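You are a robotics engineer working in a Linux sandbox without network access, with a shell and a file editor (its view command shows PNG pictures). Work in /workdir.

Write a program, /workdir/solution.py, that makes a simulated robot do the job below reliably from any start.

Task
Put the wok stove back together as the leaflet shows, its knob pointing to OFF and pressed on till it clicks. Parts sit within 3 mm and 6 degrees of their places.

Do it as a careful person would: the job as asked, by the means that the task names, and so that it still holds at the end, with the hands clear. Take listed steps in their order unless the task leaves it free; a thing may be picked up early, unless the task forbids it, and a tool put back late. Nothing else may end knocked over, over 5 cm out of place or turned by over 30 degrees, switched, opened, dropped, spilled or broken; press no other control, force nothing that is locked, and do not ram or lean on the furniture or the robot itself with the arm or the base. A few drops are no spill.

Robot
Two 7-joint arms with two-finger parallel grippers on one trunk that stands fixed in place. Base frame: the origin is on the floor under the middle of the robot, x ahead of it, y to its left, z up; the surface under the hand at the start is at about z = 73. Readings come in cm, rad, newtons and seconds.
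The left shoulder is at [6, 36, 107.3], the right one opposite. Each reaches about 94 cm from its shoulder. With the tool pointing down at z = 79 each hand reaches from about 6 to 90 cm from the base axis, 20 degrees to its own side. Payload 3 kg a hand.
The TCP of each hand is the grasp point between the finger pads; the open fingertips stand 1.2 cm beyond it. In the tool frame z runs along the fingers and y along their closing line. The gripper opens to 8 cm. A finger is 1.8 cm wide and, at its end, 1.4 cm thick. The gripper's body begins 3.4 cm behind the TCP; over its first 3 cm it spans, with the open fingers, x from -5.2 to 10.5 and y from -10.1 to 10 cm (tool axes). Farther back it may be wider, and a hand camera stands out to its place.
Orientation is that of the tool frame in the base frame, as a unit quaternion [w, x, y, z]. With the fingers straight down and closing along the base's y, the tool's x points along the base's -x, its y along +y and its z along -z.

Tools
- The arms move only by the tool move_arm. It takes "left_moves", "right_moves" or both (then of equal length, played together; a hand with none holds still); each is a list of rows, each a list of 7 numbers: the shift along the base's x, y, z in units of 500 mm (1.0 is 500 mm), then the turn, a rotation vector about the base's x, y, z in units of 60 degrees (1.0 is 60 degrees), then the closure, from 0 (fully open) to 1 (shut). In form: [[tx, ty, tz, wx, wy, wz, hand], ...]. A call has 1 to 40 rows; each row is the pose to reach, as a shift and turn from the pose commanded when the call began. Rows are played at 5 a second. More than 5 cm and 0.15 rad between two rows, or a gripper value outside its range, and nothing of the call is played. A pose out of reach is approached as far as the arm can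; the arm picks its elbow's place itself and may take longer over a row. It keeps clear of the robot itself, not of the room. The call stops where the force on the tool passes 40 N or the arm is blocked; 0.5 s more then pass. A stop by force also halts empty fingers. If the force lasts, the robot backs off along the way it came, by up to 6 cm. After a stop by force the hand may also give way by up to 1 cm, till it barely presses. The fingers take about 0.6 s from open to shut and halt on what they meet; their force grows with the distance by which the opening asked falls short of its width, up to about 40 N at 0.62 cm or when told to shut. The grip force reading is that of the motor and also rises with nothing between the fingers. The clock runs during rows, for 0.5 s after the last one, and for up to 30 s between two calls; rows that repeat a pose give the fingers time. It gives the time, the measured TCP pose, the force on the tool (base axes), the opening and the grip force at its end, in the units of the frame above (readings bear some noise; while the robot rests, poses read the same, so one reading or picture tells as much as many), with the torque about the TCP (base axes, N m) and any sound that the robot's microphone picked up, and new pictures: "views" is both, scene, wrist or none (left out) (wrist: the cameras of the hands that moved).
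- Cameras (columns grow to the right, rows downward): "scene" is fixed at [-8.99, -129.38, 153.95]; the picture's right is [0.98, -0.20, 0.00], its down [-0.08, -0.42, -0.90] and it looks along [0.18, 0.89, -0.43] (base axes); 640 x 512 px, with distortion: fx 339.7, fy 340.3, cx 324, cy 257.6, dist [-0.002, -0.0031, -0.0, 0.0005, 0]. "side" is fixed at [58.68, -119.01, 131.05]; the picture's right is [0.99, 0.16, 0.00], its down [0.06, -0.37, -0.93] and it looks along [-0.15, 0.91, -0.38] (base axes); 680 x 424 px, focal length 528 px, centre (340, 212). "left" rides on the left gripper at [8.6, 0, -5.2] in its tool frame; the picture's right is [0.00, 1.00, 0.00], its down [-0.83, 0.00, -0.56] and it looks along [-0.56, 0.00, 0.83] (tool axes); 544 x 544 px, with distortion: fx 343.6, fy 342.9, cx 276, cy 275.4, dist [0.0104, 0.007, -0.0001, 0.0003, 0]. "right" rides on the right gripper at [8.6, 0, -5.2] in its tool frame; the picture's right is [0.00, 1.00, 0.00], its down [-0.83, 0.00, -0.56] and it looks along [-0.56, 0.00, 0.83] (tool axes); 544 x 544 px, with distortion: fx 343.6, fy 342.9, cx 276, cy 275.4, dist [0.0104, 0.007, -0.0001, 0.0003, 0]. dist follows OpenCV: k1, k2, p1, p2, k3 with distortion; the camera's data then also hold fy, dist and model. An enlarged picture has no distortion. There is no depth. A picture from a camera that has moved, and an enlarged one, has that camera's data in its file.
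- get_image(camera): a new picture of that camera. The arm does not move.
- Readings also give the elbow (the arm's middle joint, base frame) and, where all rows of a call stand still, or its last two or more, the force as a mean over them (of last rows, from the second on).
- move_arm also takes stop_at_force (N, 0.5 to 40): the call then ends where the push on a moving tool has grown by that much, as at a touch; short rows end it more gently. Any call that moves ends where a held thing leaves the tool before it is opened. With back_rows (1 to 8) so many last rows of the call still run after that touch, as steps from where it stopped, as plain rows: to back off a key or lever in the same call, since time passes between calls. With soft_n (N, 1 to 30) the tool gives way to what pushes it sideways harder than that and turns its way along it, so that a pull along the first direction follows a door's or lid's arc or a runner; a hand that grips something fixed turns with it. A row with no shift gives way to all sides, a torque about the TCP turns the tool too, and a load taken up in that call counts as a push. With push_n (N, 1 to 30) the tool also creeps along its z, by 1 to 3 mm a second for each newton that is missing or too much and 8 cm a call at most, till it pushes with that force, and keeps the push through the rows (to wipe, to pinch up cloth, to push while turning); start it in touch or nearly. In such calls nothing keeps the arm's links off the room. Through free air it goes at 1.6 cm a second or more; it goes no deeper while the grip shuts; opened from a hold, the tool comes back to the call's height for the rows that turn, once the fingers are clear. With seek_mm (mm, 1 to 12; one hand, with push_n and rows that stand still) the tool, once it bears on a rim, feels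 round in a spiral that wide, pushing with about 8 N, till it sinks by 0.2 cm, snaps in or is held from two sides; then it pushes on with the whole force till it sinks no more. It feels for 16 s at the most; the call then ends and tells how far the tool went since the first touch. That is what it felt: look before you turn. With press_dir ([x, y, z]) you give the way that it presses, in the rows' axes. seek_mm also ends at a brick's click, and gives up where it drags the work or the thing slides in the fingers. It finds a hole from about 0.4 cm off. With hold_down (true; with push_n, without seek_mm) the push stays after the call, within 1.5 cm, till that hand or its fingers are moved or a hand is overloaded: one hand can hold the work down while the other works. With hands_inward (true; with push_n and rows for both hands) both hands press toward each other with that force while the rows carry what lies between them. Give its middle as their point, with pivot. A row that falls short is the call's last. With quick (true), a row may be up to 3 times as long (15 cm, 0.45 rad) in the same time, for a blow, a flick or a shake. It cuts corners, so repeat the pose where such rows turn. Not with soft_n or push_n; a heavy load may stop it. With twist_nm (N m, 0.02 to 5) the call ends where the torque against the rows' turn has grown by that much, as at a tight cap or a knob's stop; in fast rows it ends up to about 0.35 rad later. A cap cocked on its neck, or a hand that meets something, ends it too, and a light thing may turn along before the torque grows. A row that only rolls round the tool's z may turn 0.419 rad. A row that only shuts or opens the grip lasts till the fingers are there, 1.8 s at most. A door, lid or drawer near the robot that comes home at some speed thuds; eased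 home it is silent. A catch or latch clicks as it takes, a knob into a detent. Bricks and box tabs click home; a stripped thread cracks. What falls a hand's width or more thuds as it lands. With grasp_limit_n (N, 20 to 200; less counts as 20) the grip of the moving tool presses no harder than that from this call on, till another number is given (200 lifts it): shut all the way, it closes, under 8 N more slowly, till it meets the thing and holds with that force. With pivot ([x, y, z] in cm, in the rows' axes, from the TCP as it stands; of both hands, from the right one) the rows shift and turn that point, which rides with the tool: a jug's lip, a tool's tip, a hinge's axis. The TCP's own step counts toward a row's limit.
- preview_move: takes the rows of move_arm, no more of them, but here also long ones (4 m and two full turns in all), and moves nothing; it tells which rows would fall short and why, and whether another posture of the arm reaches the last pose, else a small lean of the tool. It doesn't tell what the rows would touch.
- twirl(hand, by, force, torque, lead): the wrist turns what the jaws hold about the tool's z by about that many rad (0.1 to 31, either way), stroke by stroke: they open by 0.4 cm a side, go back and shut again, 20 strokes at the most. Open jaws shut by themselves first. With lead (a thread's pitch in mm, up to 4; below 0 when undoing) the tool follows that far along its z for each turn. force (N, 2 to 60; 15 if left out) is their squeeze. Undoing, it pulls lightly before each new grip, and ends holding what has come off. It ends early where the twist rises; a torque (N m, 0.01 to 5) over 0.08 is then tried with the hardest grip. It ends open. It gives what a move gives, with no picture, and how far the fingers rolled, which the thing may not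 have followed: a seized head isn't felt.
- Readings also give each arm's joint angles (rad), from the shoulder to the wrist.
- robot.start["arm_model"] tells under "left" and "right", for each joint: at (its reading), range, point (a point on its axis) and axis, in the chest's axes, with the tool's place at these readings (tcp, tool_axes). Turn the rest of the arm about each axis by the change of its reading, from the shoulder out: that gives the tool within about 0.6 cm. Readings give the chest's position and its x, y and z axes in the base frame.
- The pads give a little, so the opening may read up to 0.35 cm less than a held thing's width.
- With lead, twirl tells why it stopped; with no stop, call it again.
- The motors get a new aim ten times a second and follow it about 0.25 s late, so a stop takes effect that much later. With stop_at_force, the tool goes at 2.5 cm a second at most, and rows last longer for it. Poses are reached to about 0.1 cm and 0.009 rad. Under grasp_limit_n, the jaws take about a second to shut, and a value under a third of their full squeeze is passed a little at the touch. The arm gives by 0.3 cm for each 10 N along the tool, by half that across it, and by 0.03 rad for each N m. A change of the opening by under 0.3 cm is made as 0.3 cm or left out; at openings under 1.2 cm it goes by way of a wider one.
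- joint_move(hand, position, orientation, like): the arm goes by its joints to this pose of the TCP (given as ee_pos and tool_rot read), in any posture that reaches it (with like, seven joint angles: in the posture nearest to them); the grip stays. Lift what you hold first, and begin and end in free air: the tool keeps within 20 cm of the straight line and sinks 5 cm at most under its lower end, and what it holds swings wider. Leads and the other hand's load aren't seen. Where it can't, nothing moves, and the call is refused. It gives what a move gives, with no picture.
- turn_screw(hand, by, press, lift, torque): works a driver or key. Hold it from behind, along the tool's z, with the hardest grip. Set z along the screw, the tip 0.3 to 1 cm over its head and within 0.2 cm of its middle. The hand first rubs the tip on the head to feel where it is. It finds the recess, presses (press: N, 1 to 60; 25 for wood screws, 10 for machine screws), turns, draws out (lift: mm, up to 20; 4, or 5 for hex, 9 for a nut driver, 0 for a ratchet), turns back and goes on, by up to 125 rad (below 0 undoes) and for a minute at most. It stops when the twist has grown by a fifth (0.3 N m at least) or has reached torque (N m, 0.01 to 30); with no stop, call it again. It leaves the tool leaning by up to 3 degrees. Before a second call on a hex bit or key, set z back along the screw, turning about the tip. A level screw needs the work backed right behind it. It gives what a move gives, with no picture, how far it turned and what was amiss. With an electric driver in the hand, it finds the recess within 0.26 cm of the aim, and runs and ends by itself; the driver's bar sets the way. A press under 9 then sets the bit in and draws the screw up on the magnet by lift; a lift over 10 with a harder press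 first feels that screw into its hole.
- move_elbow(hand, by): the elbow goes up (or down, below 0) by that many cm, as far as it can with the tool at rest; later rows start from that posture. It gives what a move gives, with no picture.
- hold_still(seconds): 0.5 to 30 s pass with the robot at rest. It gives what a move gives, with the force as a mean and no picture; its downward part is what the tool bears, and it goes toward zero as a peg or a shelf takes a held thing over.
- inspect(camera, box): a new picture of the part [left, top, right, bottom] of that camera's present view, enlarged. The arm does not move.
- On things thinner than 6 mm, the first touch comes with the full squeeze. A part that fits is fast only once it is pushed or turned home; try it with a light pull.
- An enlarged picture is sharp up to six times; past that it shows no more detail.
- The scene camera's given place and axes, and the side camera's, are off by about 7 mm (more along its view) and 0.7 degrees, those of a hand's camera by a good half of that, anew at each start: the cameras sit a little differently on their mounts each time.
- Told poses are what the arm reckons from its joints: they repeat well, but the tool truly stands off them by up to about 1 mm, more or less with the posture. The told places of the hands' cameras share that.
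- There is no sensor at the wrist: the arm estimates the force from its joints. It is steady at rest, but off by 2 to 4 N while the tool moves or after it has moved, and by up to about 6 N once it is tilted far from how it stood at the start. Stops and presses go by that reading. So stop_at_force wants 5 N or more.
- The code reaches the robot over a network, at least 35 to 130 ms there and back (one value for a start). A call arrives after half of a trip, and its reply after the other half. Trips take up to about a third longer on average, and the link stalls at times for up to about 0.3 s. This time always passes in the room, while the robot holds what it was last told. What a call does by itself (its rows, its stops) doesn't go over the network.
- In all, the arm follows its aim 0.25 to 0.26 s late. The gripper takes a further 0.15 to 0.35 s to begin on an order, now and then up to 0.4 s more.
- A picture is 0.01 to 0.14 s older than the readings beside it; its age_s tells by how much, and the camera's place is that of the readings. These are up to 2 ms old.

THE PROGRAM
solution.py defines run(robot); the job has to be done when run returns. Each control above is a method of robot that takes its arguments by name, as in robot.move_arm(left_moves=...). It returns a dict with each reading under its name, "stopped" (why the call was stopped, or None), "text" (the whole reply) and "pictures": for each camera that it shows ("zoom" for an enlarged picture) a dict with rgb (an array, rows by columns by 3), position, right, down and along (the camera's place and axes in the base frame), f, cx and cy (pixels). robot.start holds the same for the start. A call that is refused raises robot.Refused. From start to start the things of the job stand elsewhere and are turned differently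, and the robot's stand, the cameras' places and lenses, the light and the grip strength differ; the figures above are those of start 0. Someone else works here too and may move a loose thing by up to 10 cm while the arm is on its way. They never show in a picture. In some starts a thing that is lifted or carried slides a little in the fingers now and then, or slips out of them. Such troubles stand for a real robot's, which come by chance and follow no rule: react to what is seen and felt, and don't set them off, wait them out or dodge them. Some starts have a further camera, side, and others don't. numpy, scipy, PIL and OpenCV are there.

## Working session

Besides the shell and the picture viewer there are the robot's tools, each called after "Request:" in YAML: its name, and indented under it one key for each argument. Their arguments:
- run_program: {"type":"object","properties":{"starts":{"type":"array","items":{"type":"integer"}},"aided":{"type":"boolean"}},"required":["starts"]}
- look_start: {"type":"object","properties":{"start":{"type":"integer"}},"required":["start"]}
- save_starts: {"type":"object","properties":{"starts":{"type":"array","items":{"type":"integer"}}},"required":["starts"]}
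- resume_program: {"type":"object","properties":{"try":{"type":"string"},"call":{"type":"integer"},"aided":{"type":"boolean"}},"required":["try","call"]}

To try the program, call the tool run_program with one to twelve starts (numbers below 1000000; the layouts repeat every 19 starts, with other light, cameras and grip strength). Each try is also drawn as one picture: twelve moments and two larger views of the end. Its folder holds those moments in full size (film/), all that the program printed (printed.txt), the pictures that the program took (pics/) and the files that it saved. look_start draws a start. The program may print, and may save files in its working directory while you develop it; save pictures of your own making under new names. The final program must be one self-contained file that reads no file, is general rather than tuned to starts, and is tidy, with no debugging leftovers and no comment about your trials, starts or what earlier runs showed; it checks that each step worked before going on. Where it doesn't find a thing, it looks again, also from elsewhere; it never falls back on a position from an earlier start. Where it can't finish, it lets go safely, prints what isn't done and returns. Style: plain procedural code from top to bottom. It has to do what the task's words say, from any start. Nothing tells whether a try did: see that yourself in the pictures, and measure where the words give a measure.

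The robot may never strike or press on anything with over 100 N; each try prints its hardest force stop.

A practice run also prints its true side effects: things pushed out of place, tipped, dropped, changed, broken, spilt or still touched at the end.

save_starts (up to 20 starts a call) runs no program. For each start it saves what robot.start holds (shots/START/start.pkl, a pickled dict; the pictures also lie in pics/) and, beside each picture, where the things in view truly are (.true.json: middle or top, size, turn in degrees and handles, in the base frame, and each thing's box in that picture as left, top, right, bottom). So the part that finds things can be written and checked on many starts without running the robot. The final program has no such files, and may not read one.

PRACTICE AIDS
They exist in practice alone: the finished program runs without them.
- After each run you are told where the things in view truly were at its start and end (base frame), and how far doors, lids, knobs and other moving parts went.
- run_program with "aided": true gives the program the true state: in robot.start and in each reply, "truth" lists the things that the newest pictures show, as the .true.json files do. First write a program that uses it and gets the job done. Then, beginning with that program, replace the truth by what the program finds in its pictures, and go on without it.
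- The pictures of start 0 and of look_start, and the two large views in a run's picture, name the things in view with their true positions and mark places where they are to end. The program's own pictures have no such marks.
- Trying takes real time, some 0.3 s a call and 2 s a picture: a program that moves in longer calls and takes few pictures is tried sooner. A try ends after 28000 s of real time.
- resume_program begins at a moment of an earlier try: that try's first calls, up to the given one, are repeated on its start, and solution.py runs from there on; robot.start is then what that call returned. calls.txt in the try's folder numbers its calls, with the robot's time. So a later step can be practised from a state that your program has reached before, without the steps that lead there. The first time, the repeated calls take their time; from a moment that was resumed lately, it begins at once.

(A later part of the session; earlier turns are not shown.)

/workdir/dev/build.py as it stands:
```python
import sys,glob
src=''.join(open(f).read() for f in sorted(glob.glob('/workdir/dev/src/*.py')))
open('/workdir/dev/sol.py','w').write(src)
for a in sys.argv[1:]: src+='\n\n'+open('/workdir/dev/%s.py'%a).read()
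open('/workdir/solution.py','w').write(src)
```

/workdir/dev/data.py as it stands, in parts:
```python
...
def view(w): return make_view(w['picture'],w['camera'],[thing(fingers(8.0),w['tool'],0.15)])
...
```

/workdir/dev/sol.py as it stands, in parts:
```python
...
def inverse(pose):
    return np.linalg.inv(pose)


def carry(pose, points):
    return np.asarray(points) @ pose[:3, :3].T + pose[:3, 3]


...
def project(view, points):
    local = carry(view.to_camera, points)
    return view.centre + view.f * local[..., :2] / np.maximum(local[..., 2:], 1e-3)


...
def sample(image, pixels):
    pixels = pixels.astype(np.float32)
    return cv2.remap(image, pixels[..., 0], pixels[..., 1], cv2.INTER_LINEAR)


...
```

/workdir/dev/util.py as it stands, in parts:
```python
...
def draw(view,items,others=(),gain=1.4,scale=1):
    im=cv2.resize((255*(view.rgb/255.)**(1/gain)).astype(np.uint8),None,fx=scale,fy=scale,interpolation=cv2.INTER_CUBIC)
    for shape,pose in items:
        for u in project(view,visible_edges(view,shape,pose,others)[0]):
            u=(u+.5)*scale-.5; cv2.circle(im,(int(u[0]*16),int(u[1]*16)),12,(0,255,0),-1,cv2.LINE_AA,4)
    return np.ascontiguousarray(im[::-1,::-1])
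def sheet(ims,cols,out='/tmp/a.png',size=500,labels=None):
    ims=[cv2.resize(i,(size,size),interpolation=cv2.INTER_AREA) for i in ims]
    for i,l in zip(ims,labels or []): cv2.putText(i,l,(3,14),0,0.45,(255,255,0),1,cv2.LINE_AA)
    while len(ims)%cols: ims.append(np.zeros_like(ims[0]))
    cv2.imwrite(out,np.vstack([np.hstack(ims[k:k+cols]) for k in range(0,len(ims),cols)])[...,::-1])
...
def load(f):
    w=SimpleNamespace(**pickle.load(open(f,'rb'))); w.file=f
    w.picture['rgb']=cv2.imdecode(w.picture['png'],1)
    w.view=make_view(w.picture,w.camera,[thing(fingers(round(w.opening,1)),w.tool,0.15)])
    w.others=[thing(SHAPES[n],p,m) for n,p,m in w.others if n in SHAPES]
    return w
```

```bash
cd /workdir; cat dev/src/g_*.py; cat dev/debug.py dev/droptest.py
```

```text
# ---------------------------------------------------------------- handling the parts

def backed_off(pose, grasp, distance):
    """A grasp's pose on a part, backed off along the part's own axis."""
    return pose @ shift(0, 0, -distance * np.sign(grasp[2, 2])) @ grasp


def take_hold(job, item, stops):
    """Closes in on a part, measuring it anew on the way, and grips it. Gives the arm that holds it, or None."""
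    for distance in (11, 4):
        plan = plan_move(job, item, stops) or plan_move(job, item, [])
        if plan is None:
            raise Stuck(f"there is no way to take hold of the {item.kind.name}")
        arm = plan.arm
        grip(arm, plan.width + APPROACH_SLACK if distance < 5 else OPEN)
        planned_for = item.pose
        if not go(job, arm, within_reach(arm, backed_off(item.pose, plan.grasp, distance), 0.4)):
            return None
        if not seen_again(job, arm, item):
            return None
    if tilt_of(inverse(planned_for) @ item.pose) > 12:
        return None
    near, goal = backed_off(item.pose, plan.grasp, 3), item.pose @ plan.grasp
    glide(arm, near)
    glide(arm, goal, 0.4, stop_at_force=14)
    if np.linalg.norm((arm.tool - goal)[:3, 3]) < 0.35:
        grip(arm, 0)
        if abs(arm.opening - plan.width) < 0.45:
            arm.load = SimpleNamespace(item=item, pose=inverse(arm.tool) @ item.pose, width=plan.width)
            forget(item)
            return arm
        grip(arm, plan.width + APPROACH_SLACK)
    glide(arm, near, 1)
    return None


def pick_up(job, item, stops):
    arm = take_hold(job, item, stops)
    if arm:
        glide(arm, raised(arm.aim, 2.5), 0.6)
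    return arm


def measure_load(arm):
    """Measures how the part sits in the fingers."""
    kind, guess = arm.load.item.kind, arm.tool @ arm.load.pose
    pose = measure_held(look(arm, thing(kind.shape, guess, 1.8)), kind, guess, arm.tool)
    if pose is not None:
        arm.load.pose = inverse(arm.tool) @ pose


def measure_stove(job, arm):
    """Measures the stove in the same camera and posture as the held part, so that their errors cancel."""
    stove, score = refit_stove(look(arm), job.stove, screens(job)[1:] + held_by(arm), 0.6, LEVEL)
    if score > 0.5:
        job.stove = stove


def steer(arm, goal):
    """Brings the held part's foot to its goal more exactly than the joints' friction would."""
    foot = arm.load.pose[:3, 3]
    glide(arm, goal, 0.5)
    for _ in range(4):
        miss = (carry(goal, foot) - carry(arm.tool, foot)) * [1, 1, 0]
        if np.linalg.norm(miss) < 0.02:
            break
        play(arm, [shift(*0.6 * miss) @ arm.aim] * 2)


def beside(arm, pose):
    """A support's dark foot and the hole for it show well only side by side."""
    return shift(*2.8 * pose[:3, 1] * np.sign(pose[:3, 1] @ (arm.shoulder - pose[:3, 3]))) @ pose


def hover(job, arm, slot):
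    """Holds the part over its seat, or another slot, till it is measured to be in line. Gives the tool's goal."""
    item, kind = arm.load.item, arm.load.item.kind
    for looks in range(6):
        place = job.stove @ raised(item.seat, kind.glides) if slot is None else slot
        if not kind.keyed:
            place = place @ turn("z", heading_of((inverse(place) @ arm.tool @ arm.load.pose)[:3, 0]))
        goal = pose_for(job, arm, alike(kind, place), arm.aim)
        if goal is None:
            return None
        over = raised(beside(arm, goal) if kind is SUPPORT else goal, kind.entry + (1.0 if looks else 2.0))
        if looks and np.linalg.norm((over - arm.tool)[:3, 3]) < 0.5 and tilt_of(inverse(over) @ arm.tool) < 3:
            return goal
        if not (go(job, arm, raised(over, 0.5)) and glide(arm, over)):
            return None
        measure_load(arm)
        if slot is None:
            measure_stove(job, arm)
    return None


def press(arm, goal, force):
    """Pushes down ever harder, keeping the tool over its goal, till something snaps in or the push is firm."""
    for _ in range(25):
        aside = ((goal - arm.tool)[:3, 3] + 0.01 * arm.force) * [1, 1, 0]
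        step = np.clip(0.015 * (force + 1 - arm.force[2]), 0.08, 0.25)
        free = play(arm, [shift(*0.6 * aside - step * UP) @ arm.aim] * 2)
        if not free or arm.snapped or arm.force[2] > force or (goal - arm.tool)[2, 3] > 0.35:
            break
    glide(arm, raised(goal, (arm.tool - goal)[2, 3]))


def lower(arm, goal):
    """Lowers the held part into a seat. Gives how far short of it the part stopped."""
    kind = arm.load.item.kind
    arm.snapped = False
    steer(arm, raised(goal, kind.entry + 0.25))
    glide(arm, raised(arm.aim, -kind.entry - 0.35), 0.15, stop_at_force=10)
    if (arm.tool - goal)[2, 3] > 0.8 * kind.entry:
        play(arm, [arm.aim] * 5, push_n=12, seek_mm=3, press_dir=[0, 0, -1])
    short = (arm.tool - goal)[2, 3]
    if short < 0.8 * kind.entry and (short > 0.12 or kind.tight):
        press(arm, goal, kind.tight or 15)
    return (arm.tool - goal)[2, 3]


def let_go(arm):
    load, arm.load = arm.load, None
    grip(arm, load.width + load.item.kind.slack)
    load.item.pose = arm.tool @ load.pose
    glide(arm, raised(arm.aim, 4), 0.8)
    grip(arm, OPEN)
    glide(arm, raised(arm.aim, 3))


def put_down(job, arm, slot=None):
    """Sets the held part into its seat, or another slot, and lets go. Tells whether it went in."""
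    entry = arm.load.item.kind.entry
    for _ in range(4):
        goal = hover(job, arm, slot)
        if goal is None:
            break
        if lower(arm, goal) < max(0.2, entry - 1.0):
            let_go(arm)
            return True
        glide(arm, raised(goal, entry + 1.0), 0.5)
    return False


def stand_on_board(job, arm, attitude):
    """Sets the held part down on a free place of the board, if the hand can. Tells whether it could."""
    for place in free_places(job, arm.load.item):
        goal = pose_for(job, arm, spun(place @ attitude), arm.aim)
        if goal is not None and go(job, arm, raised(goal, 3)):
            glide(arm, raised(goal, -2.0), 0.2, stop_at_force=8)
            let_go(arm)
            return True
    return False


def hand_over(job, giver):
    """Holds out a part's top side for the other hand to take. Gives the arm that holds it in the end."""
    item = giver.load.item
    place = shift(58, 0, job.stove[2, 3] + 21) @ turn("x", 90 * giver.side)
    goal = pose_for(job, giver, spun(place), giver.aim)
    if goal is None or not go(job, giver, goal):
        return giver
    measure_load(giver)
    job.giving_hand = hand_at(giver.tool, giver.opening)
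    item.pose = giver.tool @ giver.load.pose
    try:
        taker = take_hold(job, item, [spun(free_places(job, item)[0])])
    except Stuck:
        taker = None
    item.pose, job.giving_hand = None, []
    if taker is None:
        return giver
    giver.load = None
    grip(giver, giver.opening + 1.5)
    glide(giver, backed_off(taker.tool @ taker.load.pose, inverse(taker.tool @ taker.load.pose) @ giver.aim, 10), 1)
    return taker


def set_aside(job, arm):
    """Puts the held part where it can be taken anew: a support back into its slot, others upright on the board."""
    item = arm.load.item
    if item.kind is SUPPORT and put_down(job, arm, item.last_seen):
        return
    if not stand_on_board(job, arm, np.eye(4)):
        arm = hand_over(job, arm)
        if not any(stand_on_board(job, arm, attitude) for attitude in (np.eye(4), overturned(item.kind.shape))):
            raise Stuck(f"there is no way to set the {item.kind.name} down")


def drag_poses(job, arm, track):
    """The tool's poses that take the held support's foot along a track, turning with the arm; or None."""
    best, limit = None, np.inf
    for degrees in range(0, 360, 10):
        places = [point @ turn("z", degrees + heading_of(point[:3, 3] - arm.shoulder)) for point in track]
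        costs, poses = zip(*[best_pose(job, arm, arm.load.item, [place], inverse(arm.load.pose), 1.0, arm.aim, least=0)
                             for place in places])
        if sum(costs) < limit:
            best, limit = poses, sum(costs)
    return best


def drag_track(job, item, height):
    """Places at some height in a part's hole, from where it is to the stove's left, away from the leaflet."""
    along, start = job.stove[:3, :3] @ [0.08, 1, 0], item.pose[:3, 3] + height * UP
    return [shift(*start + far * along) for far in np.linspace(0, 26 - carry(inverse(job.stove), start)[1], 12)]


def hook_and_drag(job, arm, item):
    """Lowers the held support's foot into a part's hole and pulls the part along."""
    for looks in range(6):
        poses = drag_poses(job, arm, drag_track(job, item, 1.4))
        if poses is None:
            return
        if looks:
            steer(arm, raised(poses[0], 1.7))
            glide(arm, raised(arm.aim, -1.7), 0.15, stop_at_force=7)
            if (arm.tool - poses[0])[2, 3] < 0.4:
                glide(arm, poses[-1], 0.5, stop_at_force=12)
                item.pose = shift(*(arm.tool @ arm.load.pose)[:2, 3], item.pose[2, 3])
                glide(arm, raised(arm.aim, 3), 0.4)
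                return
            glide(arm, raised(poses[0], 2.5), 0.5)
        go(job, arm, raised(beside(arm, poses[0]), 2.5))
        measure_load(arm)
        if not seen_again(job, arm, item):
            return


def drag_out(job, item):
    """Gets a part out from behind the stove, where no hand can take it, with a support for a hook."""
    if clearance([thing(item.kind.shape, place) for place in drag_track(job, item, 0)], screens(job, item)) < 0.3:
        raise Stuck(f"the {item.kind.name} can neither be reached nor dragged out")
    hook = next(other for other in job.items if other.kind is SUPPORT)
    locate(job, hook)
    arm = pick_up(job, hook, [spun(place) for place in drag_track(job, item, 0.9)[::11]])
    if arm is not None:
        hook_and_drag(job, arm, item)
        set_aside(job, arm)


def is_behind_stove(job, item):
    x, y, _ = carry(inverse(job.stove), item.pose[:3, 3])
    return x > 12 and abs(y) < 22


def is_seated(job, item):
    off = inverse(job.stove @ item.seat) @ item.pose
    turned = abs(heading_of(off[:3, 0])) if item.kind.keyed else 0
    return np.linalg.norm(off[:3, 3]) < 0.28 and tilt_of(off) < 4 and turned < 4


def press_with_tips(arm, item):
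    """Presses a part home with the shut fingers, from where the hand stands over it."""
    grip(arm, 0)
    top = item.pose[2, 3] + height_of(item.kind.shape)
    glide(arm, raised(arm.aim, top + 1.8 - arm.aim[2, 3]))
    glide(arm, raised(arm.aim, -1.0), 0.15, stop_at_force=8)
    press(arm, arm.tool, 35)
    glide(arm, raised(arm.aim, 5))
    grip(arm, OPEN)


def try_to_install(job, item):
    """One go at taking a part to its seat; what comes of it is checked in a picture."""
    locate(job, item)
    if item.kind is CROWN and is_behind_stove(job, item) and plan_move(job, item, []) is None:
        return drag_out(job, item)
    arm = pick_up(job, item, [alike(item.kind, job.stove @ raised(item.seat, item.kind.glides))])
    if arm is None:
        return
    if not put_down(job, arm):
        return set_aside(job, arm)
    item.pose = job.stove @ item.seat if item.kind is SUPPORT else raised(item.pose, -item.kind.glides)
    item.astray = False
    if item.kind is KNOB and not arm.snapped:
        press_with_tips(arm, item)
    if seen_again(job, arm, item, resting=False):
        item.seated = is_seated(job, item) and (arm.snapped or item.kind is not KNOB)
    else:
        item.astray = True


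def install(job, item):
    for _ in range(10):
        try:
            try_to_install(job, item)
        except Dropped:
            continue
        if item.seated:
            return
    raise Stuck(f"the {item.kind.name} would not stay in its seat")


def run(robot):
    items = [SimpleNamespace(kind=kind, seat=seat, pose=None, seated=False, astray=False, last_seen=shift(66, 0, TABLE_GUESS))
             for kind in LEAFLET_ORDER for seat in kind.seats]
    job = SimpleNamespace(arms=[make_arm(robot, hand) for hand in ("right", "left")],
                          stove=None, board=None, holders=[], giving_hand=[], items=items)
    try:
        locate_stove(job)
        for arm, station in zip(job.arms, STATIONS):
            calibrate(job, arm)
            survey(job, station)
        for item in items:
            install(job, item)
    except Stuck as trouble:
        print("Not done:", trouble)
    for arm in job.arms:
        go(job, arm, rest_pose(arm))
import pickle,time,functools
np.set_printoptions(precision=2,suppress=True,linewidth=190)
DBG=SimpleNamespace(n=0,calls=0,job=None,clock=0,save=True,force=0)
_LOG=open('log.txt','w')
def _say(*a): print('[%d %.0fs]'%(DBG.calls,DBG.clock),*a,file=_LOG,flush=True)
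def _p(P): return 'None' if P is None else '%s t%.1f h%.1f'%(P[:3,3],tilt_of(P),heading_of(P[:3,0]))
def _draw(view,items,name):
    im=(255*(view.rgb/255.)**(1/1.3)).astype(np.uint8)
    for shape,pose,others in items:
        for u in project(view,visible_edges(view,shape,pose,others)[0]):
            cv2.circle(im,(int(u[0]*16),int(u[1]*16)),12,(0,255,0),-1,cv2.LINE_AA,4)
    cv2.imwrite('d%03d_%s.jpg'%(DBG.calls,name.replace(' ','_')),im[::-1,::-1,::-1])
_NAMES={id(v):k for k,v in list(globals().items()) if k.isupper() and hasattr(v,'edges')}
_NAMES.update({id(k.shape):k.name for k in LEAFLET_ORDER})
def _keep(view,name,guess,pose,others,**k):
    p=view.raw[0]; q={a:p[a] for a in('f','cx','cy')}; q['png']=cv2.imencode('.png',p['rgb'])[1]
    arm=DBG.arm
    pickle.dump(dict(picture=q,camera=view.camera,tool=arm.tool,opening=arm.opening,hand=arm.hand,name=name,guess=guess,pose=pose,held=arm.load is not None,
        others=[(_NAMES.get(id(o.shape)),o.pose,o.margin) for o in others],**k),open('v%03d_%s.pkl'%(DBG.calls,name.replace(' ','_')),'wb'))
def _wrap(name):
    def deco(f):
        old=globals()[name]
        globals()[name]=lambda *a,**k: f(old,*a,**k)
    return deco
class _Robot:
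    def __init__(s,r): s.r=r; s.start=r.start; s.Refused=r.Refused
    def __getattr__(s,n):
        f=getattr(s.r,n)
        def g(**k):
            r=f(**k); DBG.calls+=1; DBG.clock=r.get('clock',DBG.clock)
            if r.get('stopped') : _say('STOP',r['stopped'],{h:r[h+'_force'] for h in HANDS if h+'_moves' in k})
            for key in r:
                if 'out of reach' in key: _say('SHORT',key[:5],str(r[key])[:120])
                if 'sound' in key or 'hear' in key: _say('SOUND',key,r[key])
            return r
        return g
@_wrap('run')
def _(old,robot): t=time.process_time(); old(_Robot(robot)); _say('cpu',round(time.process_time()-t))
@_wrap('make_view')
def _(old,picture,camera,in_front):
    v=old(picture,camera,in_front); v.raw=(picture,camera,in_front[0].pose); return v
@_wrap('look')
def _(old,arm,*a,**k): DBG.arm=arm; return old(arm,*a,**k)
@_wrap('polish')
def _(old,*a,**k):
    r=old(*a,**k); DBG.scores.append(round(r[1],2)); DBG.poses.append(r); return r
def _m(old,view,kind,guess,others,*a,**k):
    DBG.scores=[]; DBG.poses=[]; r=old(view,kind,guess,others,*a)
    if k: others=[]
    if not DBG.poses:
        Q=guess if r is None else r; DBG.poses=[(Q,0)]; DBG.scores=[round(fit([view],kind.shape,Q,others,FINE[3:])[1],2)]
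    P=best_of(DBG.poses)[0] if r is None else r
    _say('  measure',kind.name,DBG.scores,'OK' if r is not None else 'NO',_p(P),'moved',(P-guess)[:3,3],'%.1fdeg'%tilt_of(inverse(guess)@P))
    _keep(view,kind.name,guess,P,others,standing=not k.get('held'),score=max(DBG.scores))
    _draw(view,[(not k.get('held') and kind.standing or kind.shape,P,others)],kind.name)
    return r
_wrap('measure')(_m)
_wrap('measure_held')(lambda *a: _m(*a,held=True))
@_wrap('feel_plate')
def _(old,job,arm): z=job.stove[2,3]; old(job,arm); _say('rise %.2f'%(job.stove[2,3]-z))
@_wrap('refit_stove')
def _(old,view,pose,others,*a):
    r=old(view,pose,others,*a)
    if others: _keep(view,'stove',pose,r[0],others)
    if others: _say('  stove %.2f'%r[1],_p(r[0]),'moved',(r[0]-pose)[:3,3]); _draw(view,[(STOVE,r[0],others)],'stove')
    return r
@_wrap('calibrate')
def _(old,job,arm): DBG.job=job; old(job,arm); _say('calibrated',arm.hand,_p(job.stove),arm.mount_error[:3,3])
@_wrap('survey')
def _(old,job,station): _say('survey',station); old(job,station); _say('missing',[i.kind.name for i in job.items if i.pose is None])
@_wrap('plan_move')
def _(old,job,item,seat,*a):
    t=time.process_time(); r=old(job,item,seat,*a)
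    if r is None: _say('plan',item.kind.name,None)
    else:
        P=item.pose@r.grasp
        _say('plan',item.kind.name,r.arm.hand,'w%.1f'%r.width,'cost %.1f yaw %.0f lean %.0f'%(r.cost,yaw_of(r.arm,P),180-tilt_of(r.grasp)),r.grasp[:3,3],'reach %.1f (%.1fs)'%(spare_reach(r.arm,P),time.process_time()-t))
    return r
@_wrap('pick_up')
def _(old,job,item,*a):
    r=old(job,item,*a); _say('PICKED' if r else 'PICK FAILED',item.kind.name,r and r.opening); return r
@_wrap('lower')
def _(old,arm,goal,*a):
    r=old(arm,goal,*a); _say('lower short %.2f'%r,'off',(inverse(goal@arm.load.pose)@arm.tool@arm.load.pose)[:3,3],'yaw %.0f reach %.1f'%(yaw_of(arm,goal),spare_reach(arm,goal))); return r
@_wrap('press')
def _(old,arm,goal,*a):
    DBG.trace=[]; r=old(arm,goal,*a); _say('press',' '.join('%s%s'%((t-goal)[:3,3],f) for t,f in DBG.trace[-3:]),len(DBG.trace)); return r
DBG.trace=[]
@_wrap('play')
def _(old,arm,*a,**k):
    o=arm.opening
    try: r=old(arm,*a,**k)
    except Dropped: _say('DROPPED at',_p(arm.tool),'picked at',DBG.picked); raise
    DBG.trace.append((arm.tool,arm.force))
    if arm.load is None: DBG.picked=arm.tool[:3,3]
    if arm.load is not None and abs(o-arm.opening)>0.06 and arm.asked==0: _say('OPENING CHANGED',o,arm.opening,_p(arm.tool))
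    return r
@_wrap('is_seated')
def _(old,job,item,*a):
    r=old(job,item,*a); _say('SEATED' if r else 'NOT SEATED',item.kind.name,_p(inverse(job.stove@item.seat)@item.pose)); return r
def _note(name):
    @_wrap(name)
    def _(old,*a,**k):
        _say('BEGIN',name); r=old(*a,**k); _say('END',name,r); return r
for _n in('unwind','stand_on_board','set_aside','hook_and_drag','drag_out','press_with_tips'): _note(_n)
@_wrap('hand_over')
def _(old,job,arm): _say('BEGIN hand_over',arm.hand); r=old(job,arm); _say('END hand_over',r.hand); return r
@_wrap('rummage')
def _(old,job,item,station):
    DBG.wide=True; DBG.item=item; t=time.process_time(); old(job,item,station); _say('END rummage',item.kind.name,np.array(station),_p(item.pose),'%.0fs'%(time.process_time()-t))
@_wrap('view_from')
def _(old,job,station):
    arm,view=old(job,station)
    if getattr(DBG,'wide',0): DBG.wide=False; _keep(view,'wide '+DBG.item.kind.name,None,None,scenery(job),station=station,stove=job.stove,board=job.board)
    return arm,view
DBG.dropped=set()
def _truth(r,name):
    for t in (r.get('truth') or []):
        if t.get('name')==name: return t['centre'],t.get('tilt')
@_wrap('travel')
def _(old,arm,goal,standing):
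    global play
    if not arm.load or arm.load.item.kind is SUPPORT or arm.load.item.kind.name in DBG.dropped: return old(arm,goal,standing)
    item=arm.load.item; DBG.dropped.add(item.kind.name)
    rng=DBG.rng=getattr(DBG,'rng',None) or np.random.default_rng(int(1e5*DBG.job.stove[0,3])%10000)
    real=play; got=[]
    play=lambda a,p,**k: (got.extend(p),True)[1]
    old(arm,goal,standing); play=real
    far=[np.linalg.norm((p-goal)[:2,3]) for p in got]; want=rng.uniform(0,min(far[0],26))
    k=max(int(np.argmin(abs(np.array(far)-want)))-2,0); got=got[:k+5]
    if k>12: play(arm,got[:k-5]); got=got[k-5:]; k=5
    rows=[[*(p-arm.aim)[:3,3]/50,*rotation_of(p@inverse(arm.aim))/np.radians(60),1 if i<k else 1-(arm.load.width+.5)/8] for i,p in enumerate(got)]
    r=arm.robot.move_arm(**{arm.hand+'_moves':np.array(rows).tolist()}); arm.aim=got[-1]; arm.tool=tool_pose(r,arm.hand); arm.load=None
    grip(arm,0); item.pose,item.last_seen,item.astray=None,got[min(k+2,len(got)-1)],True
    _say('DROPPED on purpose',item.kind.name,item.last_seen[:3,3])
    raise Dropped
@_wrap('install')
def _(old,job,item):
    if item.kind is not SUPPORT or not SKIP: return old(job,item)
SKIP=True
```

```bash
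cd /workdir; cp -r dev/src dev/src_v7; python3 dev/build.py debug; grep -c "DROPPED on purpose" solution.py; ls runs | tail -5
```

```text
0
032_start93
032_start94
033_start19
034_start19
035_start19
```

Request:
run_program:
  starts: [83]

```text
start 83: the program ran to its end; ended at 611 s after 415 calls; force stops 0; side effects: none; picture: runs/036_start83/film.png
truly, at the start (base frame, cm): drip pan middle [81.6, 40.1, 75.0], turned 118.0 degrees; burner base middle [82.8, -17.5, 76.5], turned -90.0 degrees; flame ring middle [82.8, -30.5, 74.9], turned -90.0 degrees; ring cap middle [68.8, -30.5, 74.9], turned -90.0 degrees; burner crown middle [71.3, -17.5, 75.5], turned -90.0 degrees; centre cap middle [50.1, -16.6, 73.8], turned -161.0 degrees; wok support middle [63.6, 39.0, 78.8], turned 0.0 degrees; wok support middle [63.6, 33.5, 78.8], turned 0.0 degrees; wok support middle [63.6, 28.0, 78.8], turned 0.0 degrees; wok support middle [63.6, 22.5, 78.8], turned 0.0 degrees; gas knob middle [56.3, -26.0, 75.4], turned 23.0 degrees; wok stove middle [72.9, 3.0, 78.6], turned -90.0 degrees; blue draining board middle [72.3, 3.0, 74.5], turned -90.0 degrees; stove leaflet middle [99.3, -27.0, 86.3], turned -90.0 degrees
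truly, at the end (base frame, cm): drip pan middle [74.1, 3.0, 82.0], turned 123.0 degrees; burner base middle [74.1, 3.0, 83.6], turned -90.0 degrees; flame ring middle [74.0, 3.1, 84.3], turned -89.0 degrees; ring cap middle [74.2, 3.1, 85.0], turned -91.0 degrees; burner crown middle [74.1, 3.0, 85.5], turned -90.0 degrees; centre cap middle [74.1, 3.0, 86.9], turned -161.0 degrees; wok support middle [67.8, 9.4, 85.8], turned 135.0 degrees; wok support middle [80.4, 9.3, 85.8], turned 45.0 degrees; wok support middle [67.8, -3.3, 85.8], turned -135.0 degrees; wok support middle [80.5, -3.3, 85.8], turned -45.0 degrees; gas knob middle [61.1, 3.0, 82.5], turned -91.0 degrees
```

```bash
cd /workdir; grep -n -i -A12 "plan burner crown" runs/036_start83/log.txt | head -70; cat dev/t28.py; cat dev/util.py
```

```text
78:[194 292s] plan burner crown right w4.1 cost 1.3 yaw 75 lean 0 [0.   0.   1.78] reach 11.8 (0.2s)
79-[197 296s]   measure burner crown [0.84] OK [ 71.32 -17.5   74.26] t0.0 h-0.0 moved [-0.1  -0.03  0.14] 0.1deg
80:[197 296s] plan burner crown right w4.1 cost 1.2 yaw 75 lean 0 [0.   0.   1.78] reach 11.9 (0.2s)
81-[200 300s]   measure burner crown [0.89] OK [ 71.34 -17.5   74.27] t0.1 h-0.1 moved [ 0.02 -0.    0.01] 0.1deg
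82-[204 307s] PICKED burner crown 3.96
83-[207 311s]   measure burner crown [0.92] OK [74.21  3.03 88.05] t0.4 h-0.1 moved [ 0.04  0.04 -0.02] 0.4deg
84-[208 311s]   stove 0.89 [74.12  3.04 81.24] t0.0 h-0.0 moved [0.01 0.02 0.  ]
85-[211 314s]   measure burner crown [0.91] OK [74.09  2.96 87.07] t0.1 h-0.1 moved [ 0.01 -0.03  0.01] 0.0deg
86-[212 314s]   stove 0.88 [74.12  3.02 81.24] t0.0 h-0.0 moved [-0.   -0.02  0.  ]
87-[218 322s] lower short -0.07 off [ 0.11  0.01 -0.07] yaw 75 reach 2.1
88-[223 328s]   measure burner crown [0.85] OK [74.17  3.05 84.27] t0.1 h-0.1 moved [-0.03  0.03  0.13] 0.1deg
89-[223 328s] SEATED burner crown [0.05 0.04 0.05] t0.1 h-0.0
90-[223 328s] plan centre cap left w4.7 cost 2.6 yaw -0 lean 0 [ 0.   -0.    1.95] reach 10.6 (1.2s)
91-[228 341s]   measure centre cap [0.9] OK [ 50.17 -16.64  73.02] t0.2 h-0.3 moved [ 0.02 -0.12  0.12] 1.3deg
92-[228 341s] plan centre cap right w4.7 cost 1.6 yaw -0 lean 0 [ 0.   -0.    1.45] reach 30.7 (0.4s)
from sim import *
job=fake_job(0); a=job.arms[0]
for x,z,J in((52,96,{-83:-1.1,-113:-.6,-53:-1.5}),(58,100,{-79:-.9,-109:-.4,-19:-1.9,-49:-1.5}),(64,104,{-76:-.8,-106:-.3,-16:-1.8,-46:-1.3})):
    for roll in range(-180,180,30):
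        G=shift(x,0,z)@turn('x',90*a.side)@turn('z',roll); tw=int(yaw_of(a,G)-easiest_yaw(a,G))
        if tw in J: print(tw,'model %.0f true %.0f'%(twist_of(a,G),-np.degrees(J[tw]+.785)),end='; ')
print()
for a,j in zip(job.arms,(0.161,0.353)): print('start model %.0f true %.0f'%(twist_of(a,a.tool),a.side*np.degrees(j+.785)))
ims=[]
for name,r,h in(('flame_ring',5.2,1.4),('burner_crown',2.05,2.6)):
    prof=[]
    for f in sorted(glob.glob('/workdir/runs/032_*/v*_%s.pkl'%name)):
        w=load(f)
        if w.score<0.75 or w.held: continue
        eye=carry(inverse(w.pose),w.camera[:3,3])
        if np.hypot(*eye[:2])<r+6 or np.linalg.norm(eye)>26: continue
        an=np.arctan2(eye[1],eye[0])+np.linspace(-.7,.7,200); zs=np.arange(0,h+.01,.1)
        P=np.stack([r*np.cos(an)[None]+0*zs[:,None],r*np.sin(an)[None]+0*zs[:,None],zs[:,None]+0*an[None]],-1)
        L=sample(w.view.image,project(w.view,carry(w.pose,P))).sum(2); c=abs(np.diff(L,axis=1)).mean(1); prof.append(c/c.max())
    print(name,len(prof)); print(np.median(prof,0))
import sys,pickle,json,glob,time; sys.path.insert(0,'/workdir/dev')
import numpy as np, cv2
from sol import *
import sol
np.set_printoptions(precision=2,suppress=True,linewidth=150)
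def undist(p):
    if 'dist' not in p: return p
    K=np.array([[p['f'],0,p['cx']-.5],[0,p.get('fy',p['f']),p['cy']-.5],[0,0,1]]); K2=K.copy(); K2[1,1]=p['f']
    q={k:v for k,v in p.items() if k not in('dist','fy')}; q['rgb']=cv2.undistort(p['rgb'],K,np.array(p['dist']),None,K2); return q
MOUNT=shift(8.6,0,-5.2); MOUNT[:3,:3]=np.array([[0,1,0],[-0.8266,0,-0.5628],[-0.5628,0,0.8266]]).T
def mkview(p,err=np.eye(4),opening=8):
    c=told_camera(p); return make_view(undist(p),c@err,[thing(fingers(opening),c@inverse(MOUNT),0.3)])
def calmat(f):
    p=pickle.load(open(f,'rb')); return shift(p['tx'],p['ty'],p['tz'])@spin([-p['rx'],-p['ry'],-p['rz']])
def draw(view,items,others=(),gain=1.4,scale=1):
    im=cv2.resize((255*(view.rgb/255.)**(1/gain)).astype(np.uint8),None,fx=scale,fy=scale,interpolation=cv2.INTER_CUBIC)
    for shape,pose in items:
        for u in project(view,visible_edges(view,shape,pose,others)[0]):
            u=(u+.5)*scale-.5; cv2.circle(im,(int(u[0]*16),int(u[1]*16)),12,(0,255,0),-1,cv2.LINE_AA,4)
    return np.ascontiguousarray(im[::-1,::-1])
def sheet(ims,cols,out='/tmp/a.png',size=500,labels=None):
    ims=[cv2.resize(i,(size,size),interpolation=cv2.INTER_AREA) for i in ims]
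    for i,l in zip(ims,labels or []): cv2.putText(i,l,(3,14),0,0.45,(255,255,0),1,cv2.LINE_AA)
    while len(ims)%cols: ims.append(np.zeros_like(ims[0]))
    cv2.imwrite(out,np.vstack([np.hstack(ims[k:k+cols]) for k in range(0,len(ims),cols)])[...,::-1])
SHAPES={k:v for k,v in vars(sol).items() if k.isupper() and hasattr(v,'edges')}; SHAPES.update({k.name:k.shape for k in LEAFLET_ORDER})
KINDS={k.name:k for k in LEAFLET_ORDER}
def load(f):
    w=SimpleNamespace(**pickle.load(open(f,'rb'))); w.file=f
    w.picture['rgb']=cv2.imdecode(w.picture['png'],1)
    w.view=make_view(w.picture,w.camera,[thing(fingers(round(w.opening,1)),w.tool,0.15)])
    w.others=[thing(SHAPES[n],p,m) for n,p,m in w.others if n in SHAPES]
    return w
```

View /workdir/runs/036_start83/film.png

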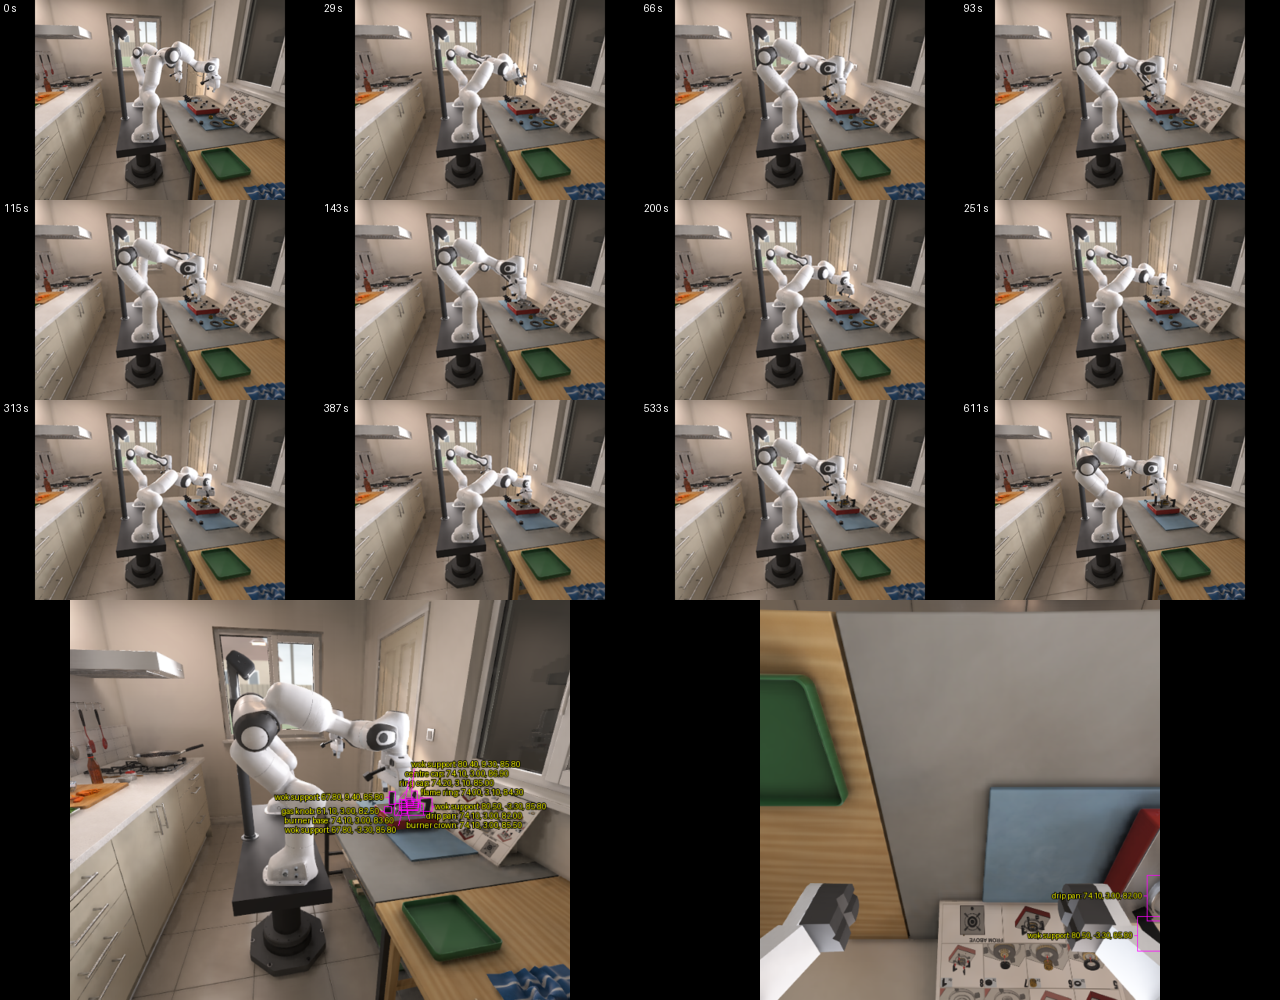

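```bash
cd /workdir/dev; export OMP_NUM_THREADS=1; python3 - <<'E'
from util import *
ims=[];lab=[]
for name in('flame_ring','burner_crown'):
    fs=sorted(glob.glob('/workdir/runs/032_start8[3-6]/v*_%s.pkl'%name))
    n=0
    for f in fs:
        w=load(f)
        if w.held or w.pose[2,3]>80: continue
        ims.append(draw(w.view,[]));lab.append(f[14:]); n+=1
        if n==6: break
sheet(ims,4,size=450,labels=lab)
E
```

```text
(no output)
```

View /tmp/a.png

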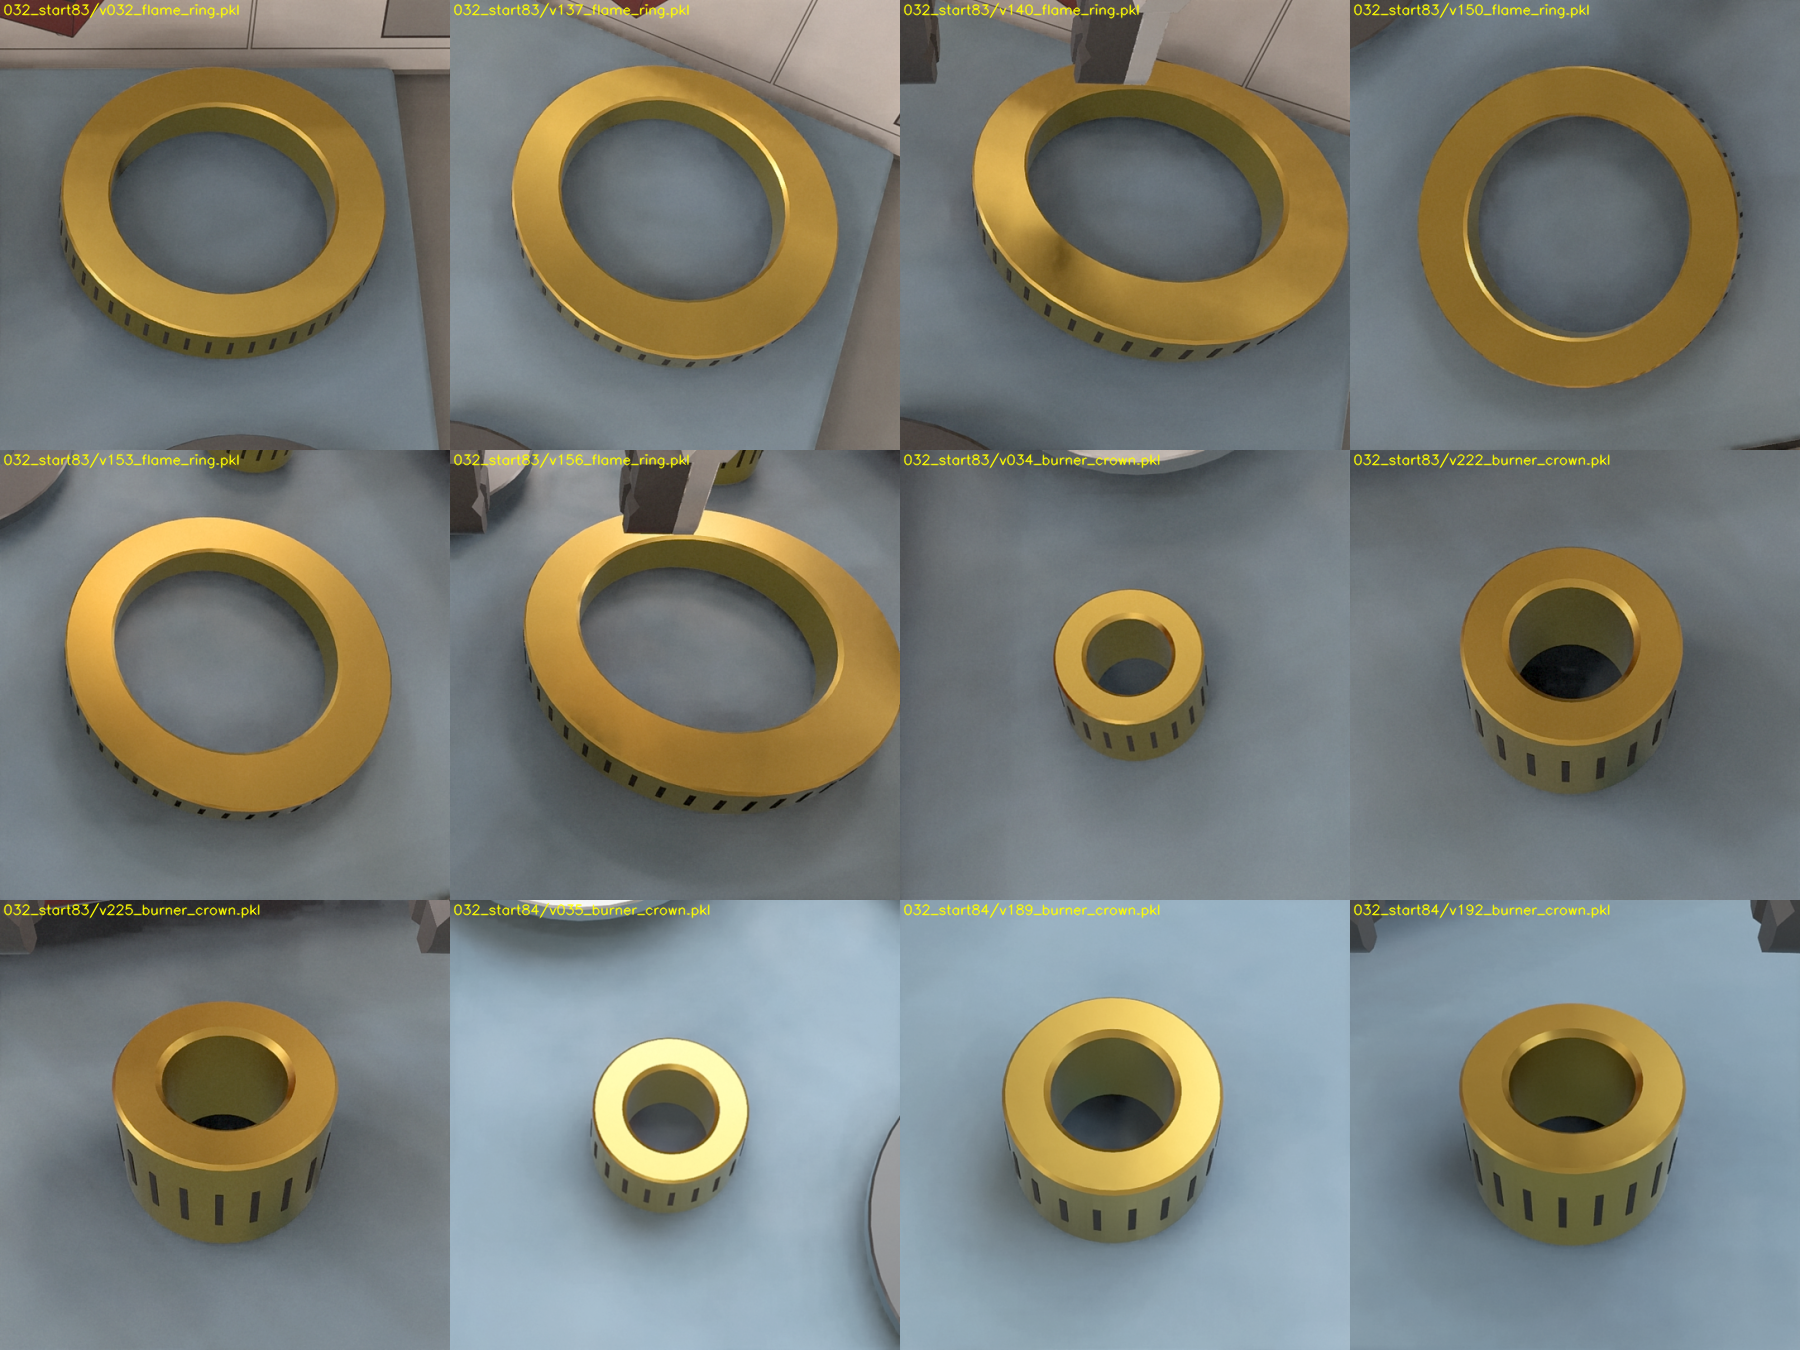

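```bash
cd /workdir/dev; export OMP_NUM_THREADS=1; python3 - <<'E'
from util import *
for name,r,h in(('flame_ring',5.2,1.4),):
    prof=[]
    for f in sorted(glob.glob('/workdir/runs/032_*/v*_%s.pkl'%name)):
        w=load(f)
        if w.score<0.7: continue
        eye=carry(inverse(w.pose),w.camera[:3,3])
        if (np.hypot(*eye[:2])-r)/eye[2]<0.25: continue
        an=np.arctan2(eye[1],eye[0])+np.linspace(-.5,.5,200); zs=np.arange(0,h+.01,.1)
        P=np.stack([r*np.cos(an)[None]+0*zs[:,None],r*np.sin(an)[None]+0*zs[:,None],zs[:,None]+0*an[None]],-1)
        L=sample(w.view.image,project(w.view,carry(w.pose,P))).sum(2); c=abs(np.diff(L,axis=1)).mean(1); prof.append(c/c.max())
    print(name,len(prof)); print(np.median(prof,0))
E
grep -n "flame ring\|hand_over\|crown" ../runs/033_start19/log.txt | cut -c1-170 | head -70; ls ../runs/034_start19 ../runs/035_start19 | head -30
```

```text
flame_ring 62
[0.23 0.19 0.21 0.39 0.92 0.98 0.97 0.97 0.98 0.99 0.43 0.19 0.19 0.31 0.21]
6:[30 53s]   measure flame ring [0.68, 0.68] OK [ 77.92 -35.46  74.12] t0.3 h0.3 moved [ 0.43 -0.11 -0.12] 0.3deg
8:[32 53s]   measure burner crown [0.8] OK [ 67.83 -23.84  74.11] t0.4 h0.1 moved [ 0.17 -0.18 -0.13] 0.4deg
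62:[160 313s] plan flame ring right w1.7 cost 0.8 yaw 150 lean 0 [-2.17 -3.76  1.92] reach 9.9 (0.5s)
63:[163 319s]   measure flame ring [0.68, 0.68] OK [ 77.82 -35.44  74.25] t0.3 h0.3 moved [-0.11  0.02  0.13] 0.4deg
64:[163 319s] plan flame ring right w1.7 cost 0.8 yaw 150 lean 0 [-2.17 -3.76  1.92] reach 10.0 (0.5s)
65:[166 324s]   measure flame ring [0.72] OK [ 77.85 -35.46  74.26] t0.2 h0.3 moved [ 0.03 -0.01  0.01] 0.1deg
66:[170 331s] PICKED flame ring 1.6
67:[172 336s] DROPPED on purpose flame ring [ 69.62 -15.8   90.69]
68:[176 340s]   measure flame ring [0.76, 0.67] OK [81.08 -7.03 87.18] t101.2 h-0.1 moved [-0.14  0.36 -0.44] 2.1deg
69:[177 340s]   measure flame ring [0.76, 0.71] OK [ 71.33 -25.84  75.71] t17.5 h-57.0 moved [-0.32  0.21 -0.91] 177.6deg
70:[177 340s] END rummage flame ring [ 69.62 -15.8  170.   -30.  ] [ 71.33 -25.84  75.71] t17.5 h-57.0 17s
71:[177 340s] plan flame ring right w1.7 cost 0.9 yaw 154 lean 0 [ 2.17 -3.76  1.92] reach 10.2 (0.4s)
72:[180 362s]   measure flame ring [0.67, 0.67, 0.76] OK [ 71.91 -25.96  77.04] t162.0 h-57.3 moved [ 0.58 -0.12  1.33] 179.4deg
73:[180 362s] plan flame ring None
74:[180 362s] plan flame ring right w1.7 cost 0.0 yaw 154 lean 180 [ 2.17  3.76 -0.1 ] reach 10.0 (0.1s)
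75:[183 369s]   measure flame ring [0.66, 0.67, 0.69] OK [ 71.56 -25.77  75.84] t18.0 h-57.1 moved [-0.35  0.19 -1.2 ] 179.9deg
79:[186 376s] PICK FAILED flame ring None
80:[186 376s] plan flame ring right w1.7 cost 0.8 yaw 109 lean 0 [-1.12 -4.19  1.92] reach 11.9 (0.5s)
81:[189 382s]   measure flame ring [0.15, 0.72, 0.65] OK [ 71.97 -23.58  75.8 ] t18.2 h-55.3 moved [ 0.41  2.19 -0.04] 6.6deg
82:[189 382s] plan flame ring right w1.7 cost 0.8 yaw 111 lean 0 [-1.12 -4.19  1.92] reach 10.0 (0.4s)
83:[192 387s]   measure flame ring [0.7, 0.7, 0.66] OK [ 72.01 -23.57  75.82] t18.2 h-54.9 moved [0.03 0.01 0.02] 0.1deg
84:[196 395s] PICKED flame ring 1.64
85:[199 399s]   measure flame ring [0.69] OK [69.35 -1.84 86.64] t2.0 h-54.8 moved [0.11 0.08 0.01] 0.2deg
87:[203 404s]   measure flame ring [0.68] OK [69.28 -1.91 85.6 ] t1.8 h-54.8 moved [-0.02  0.   -0.01] 0.2deg
90:[215 419s]   measure flame ring [0.76] OK [69.14 -2.06 83.62] t0.2 h-55.3 moved [ 0.06 -0.11 -0.3 ] 1.9deg
91:[215 419s] SEATED flame ring [-0.06 -0.08 -0.07] t0.2 h-55.4
113:[260 515s] plan burner crown right w4.1 cost 0.2 yaw 120 lean 0 [0.   0.   1.78] reach 16.7 (0.1s)
114:[263 520s]   measure burner crown [0.79] OK [ 67.73 -23.42  74.26] t0.2 h0.0 moved [-0.1   0.42  0.15] 0.5deg
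115:[263 520s] plan burner crown right w4.1 cost 0.2 yaw 120 lean 0 [-0.    0.    1.78] reach 16.6 (0.1s)
116:[266 523s]   measure burner crown [0.86] OK [ 67.72 -23.41  74.27] t0.2 h-0.0 moved [-0.01  0.01  0.01] 0.1deg
117:[270 531s] PICKED burner crown 4.0
118:[272 535s] DROPPED on purpose burner crown [ 68.6  -11.19  90.57]
119:[276 540s]   measure burner crown [0.59, 0.78, 0.8] OK [ 69.72 -22.26  74.28] t0.4 h130.2 moved [ 0.04  0.17 -1.34] 165.1deg
120:[276 540s] END rummage burner crown [ 68.6  -11.19 170.   -30.  ] [ 69.72 -22.26  74.28] t0.4 h130.2 10s
121:[276 540s] plan burner crown right w4.1 cost 0.7 yaw 100 lean 0 [0.   0.   1.78] reach 14.4 (0.2s)
122:[279 556s]   measure burner crown [0.8, 0.68] OK [ 69.91 -22.22  74.27] t0.2 h129.9 moved [ 0.18  0.04 -0.01] 0.5deg
123:[279 556s] plan burner crown right w4.1 cost 0.2 yaw 100 lean 0 [0.   0.   1.78] reach 14.3 (0.1s)
124:[282 560s]   measure burner crown [0.81, 0.69] OK [ 69.9  -22.2   74.25] t0.2 h129.9 moved [-0.01  0.02 -0.02] 0.3deg
125:[286 568s] PICKED burner crown 4.08
126:[289 572s]   measure burner crown [0.91] OK [69.45 -1.99 88.32] t3.0 h129.9 moved [ 0.12 -0.02  0.07] 0.9deg
128:[293 575s]   measure burner crown [0.9] OK [69.3  -1.98 87.3 ] t2.0 h130.0 moved [0.04 0.02 0.  ] 0.1deg
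131:[305 589s]   measure burner crown [0.8] OK [69.1  -1.99 84.29] t0.3 h129.9 moved [-0.06  0.01 -0.06] 1.9deg
132:[305 589s] SEATED burner crown [-0.07  0.01  0.02] t0.3 h129.8
175:[394 749s] BEGIN hand_over right
181:[408 795s] END hand_over left
../runs/034_start19:
calls.txt
film
film.png
printed.txt
solution.py

../runs/035_start19:
calls.txt
film
film.png
pics
printed.txt
solution.py
```

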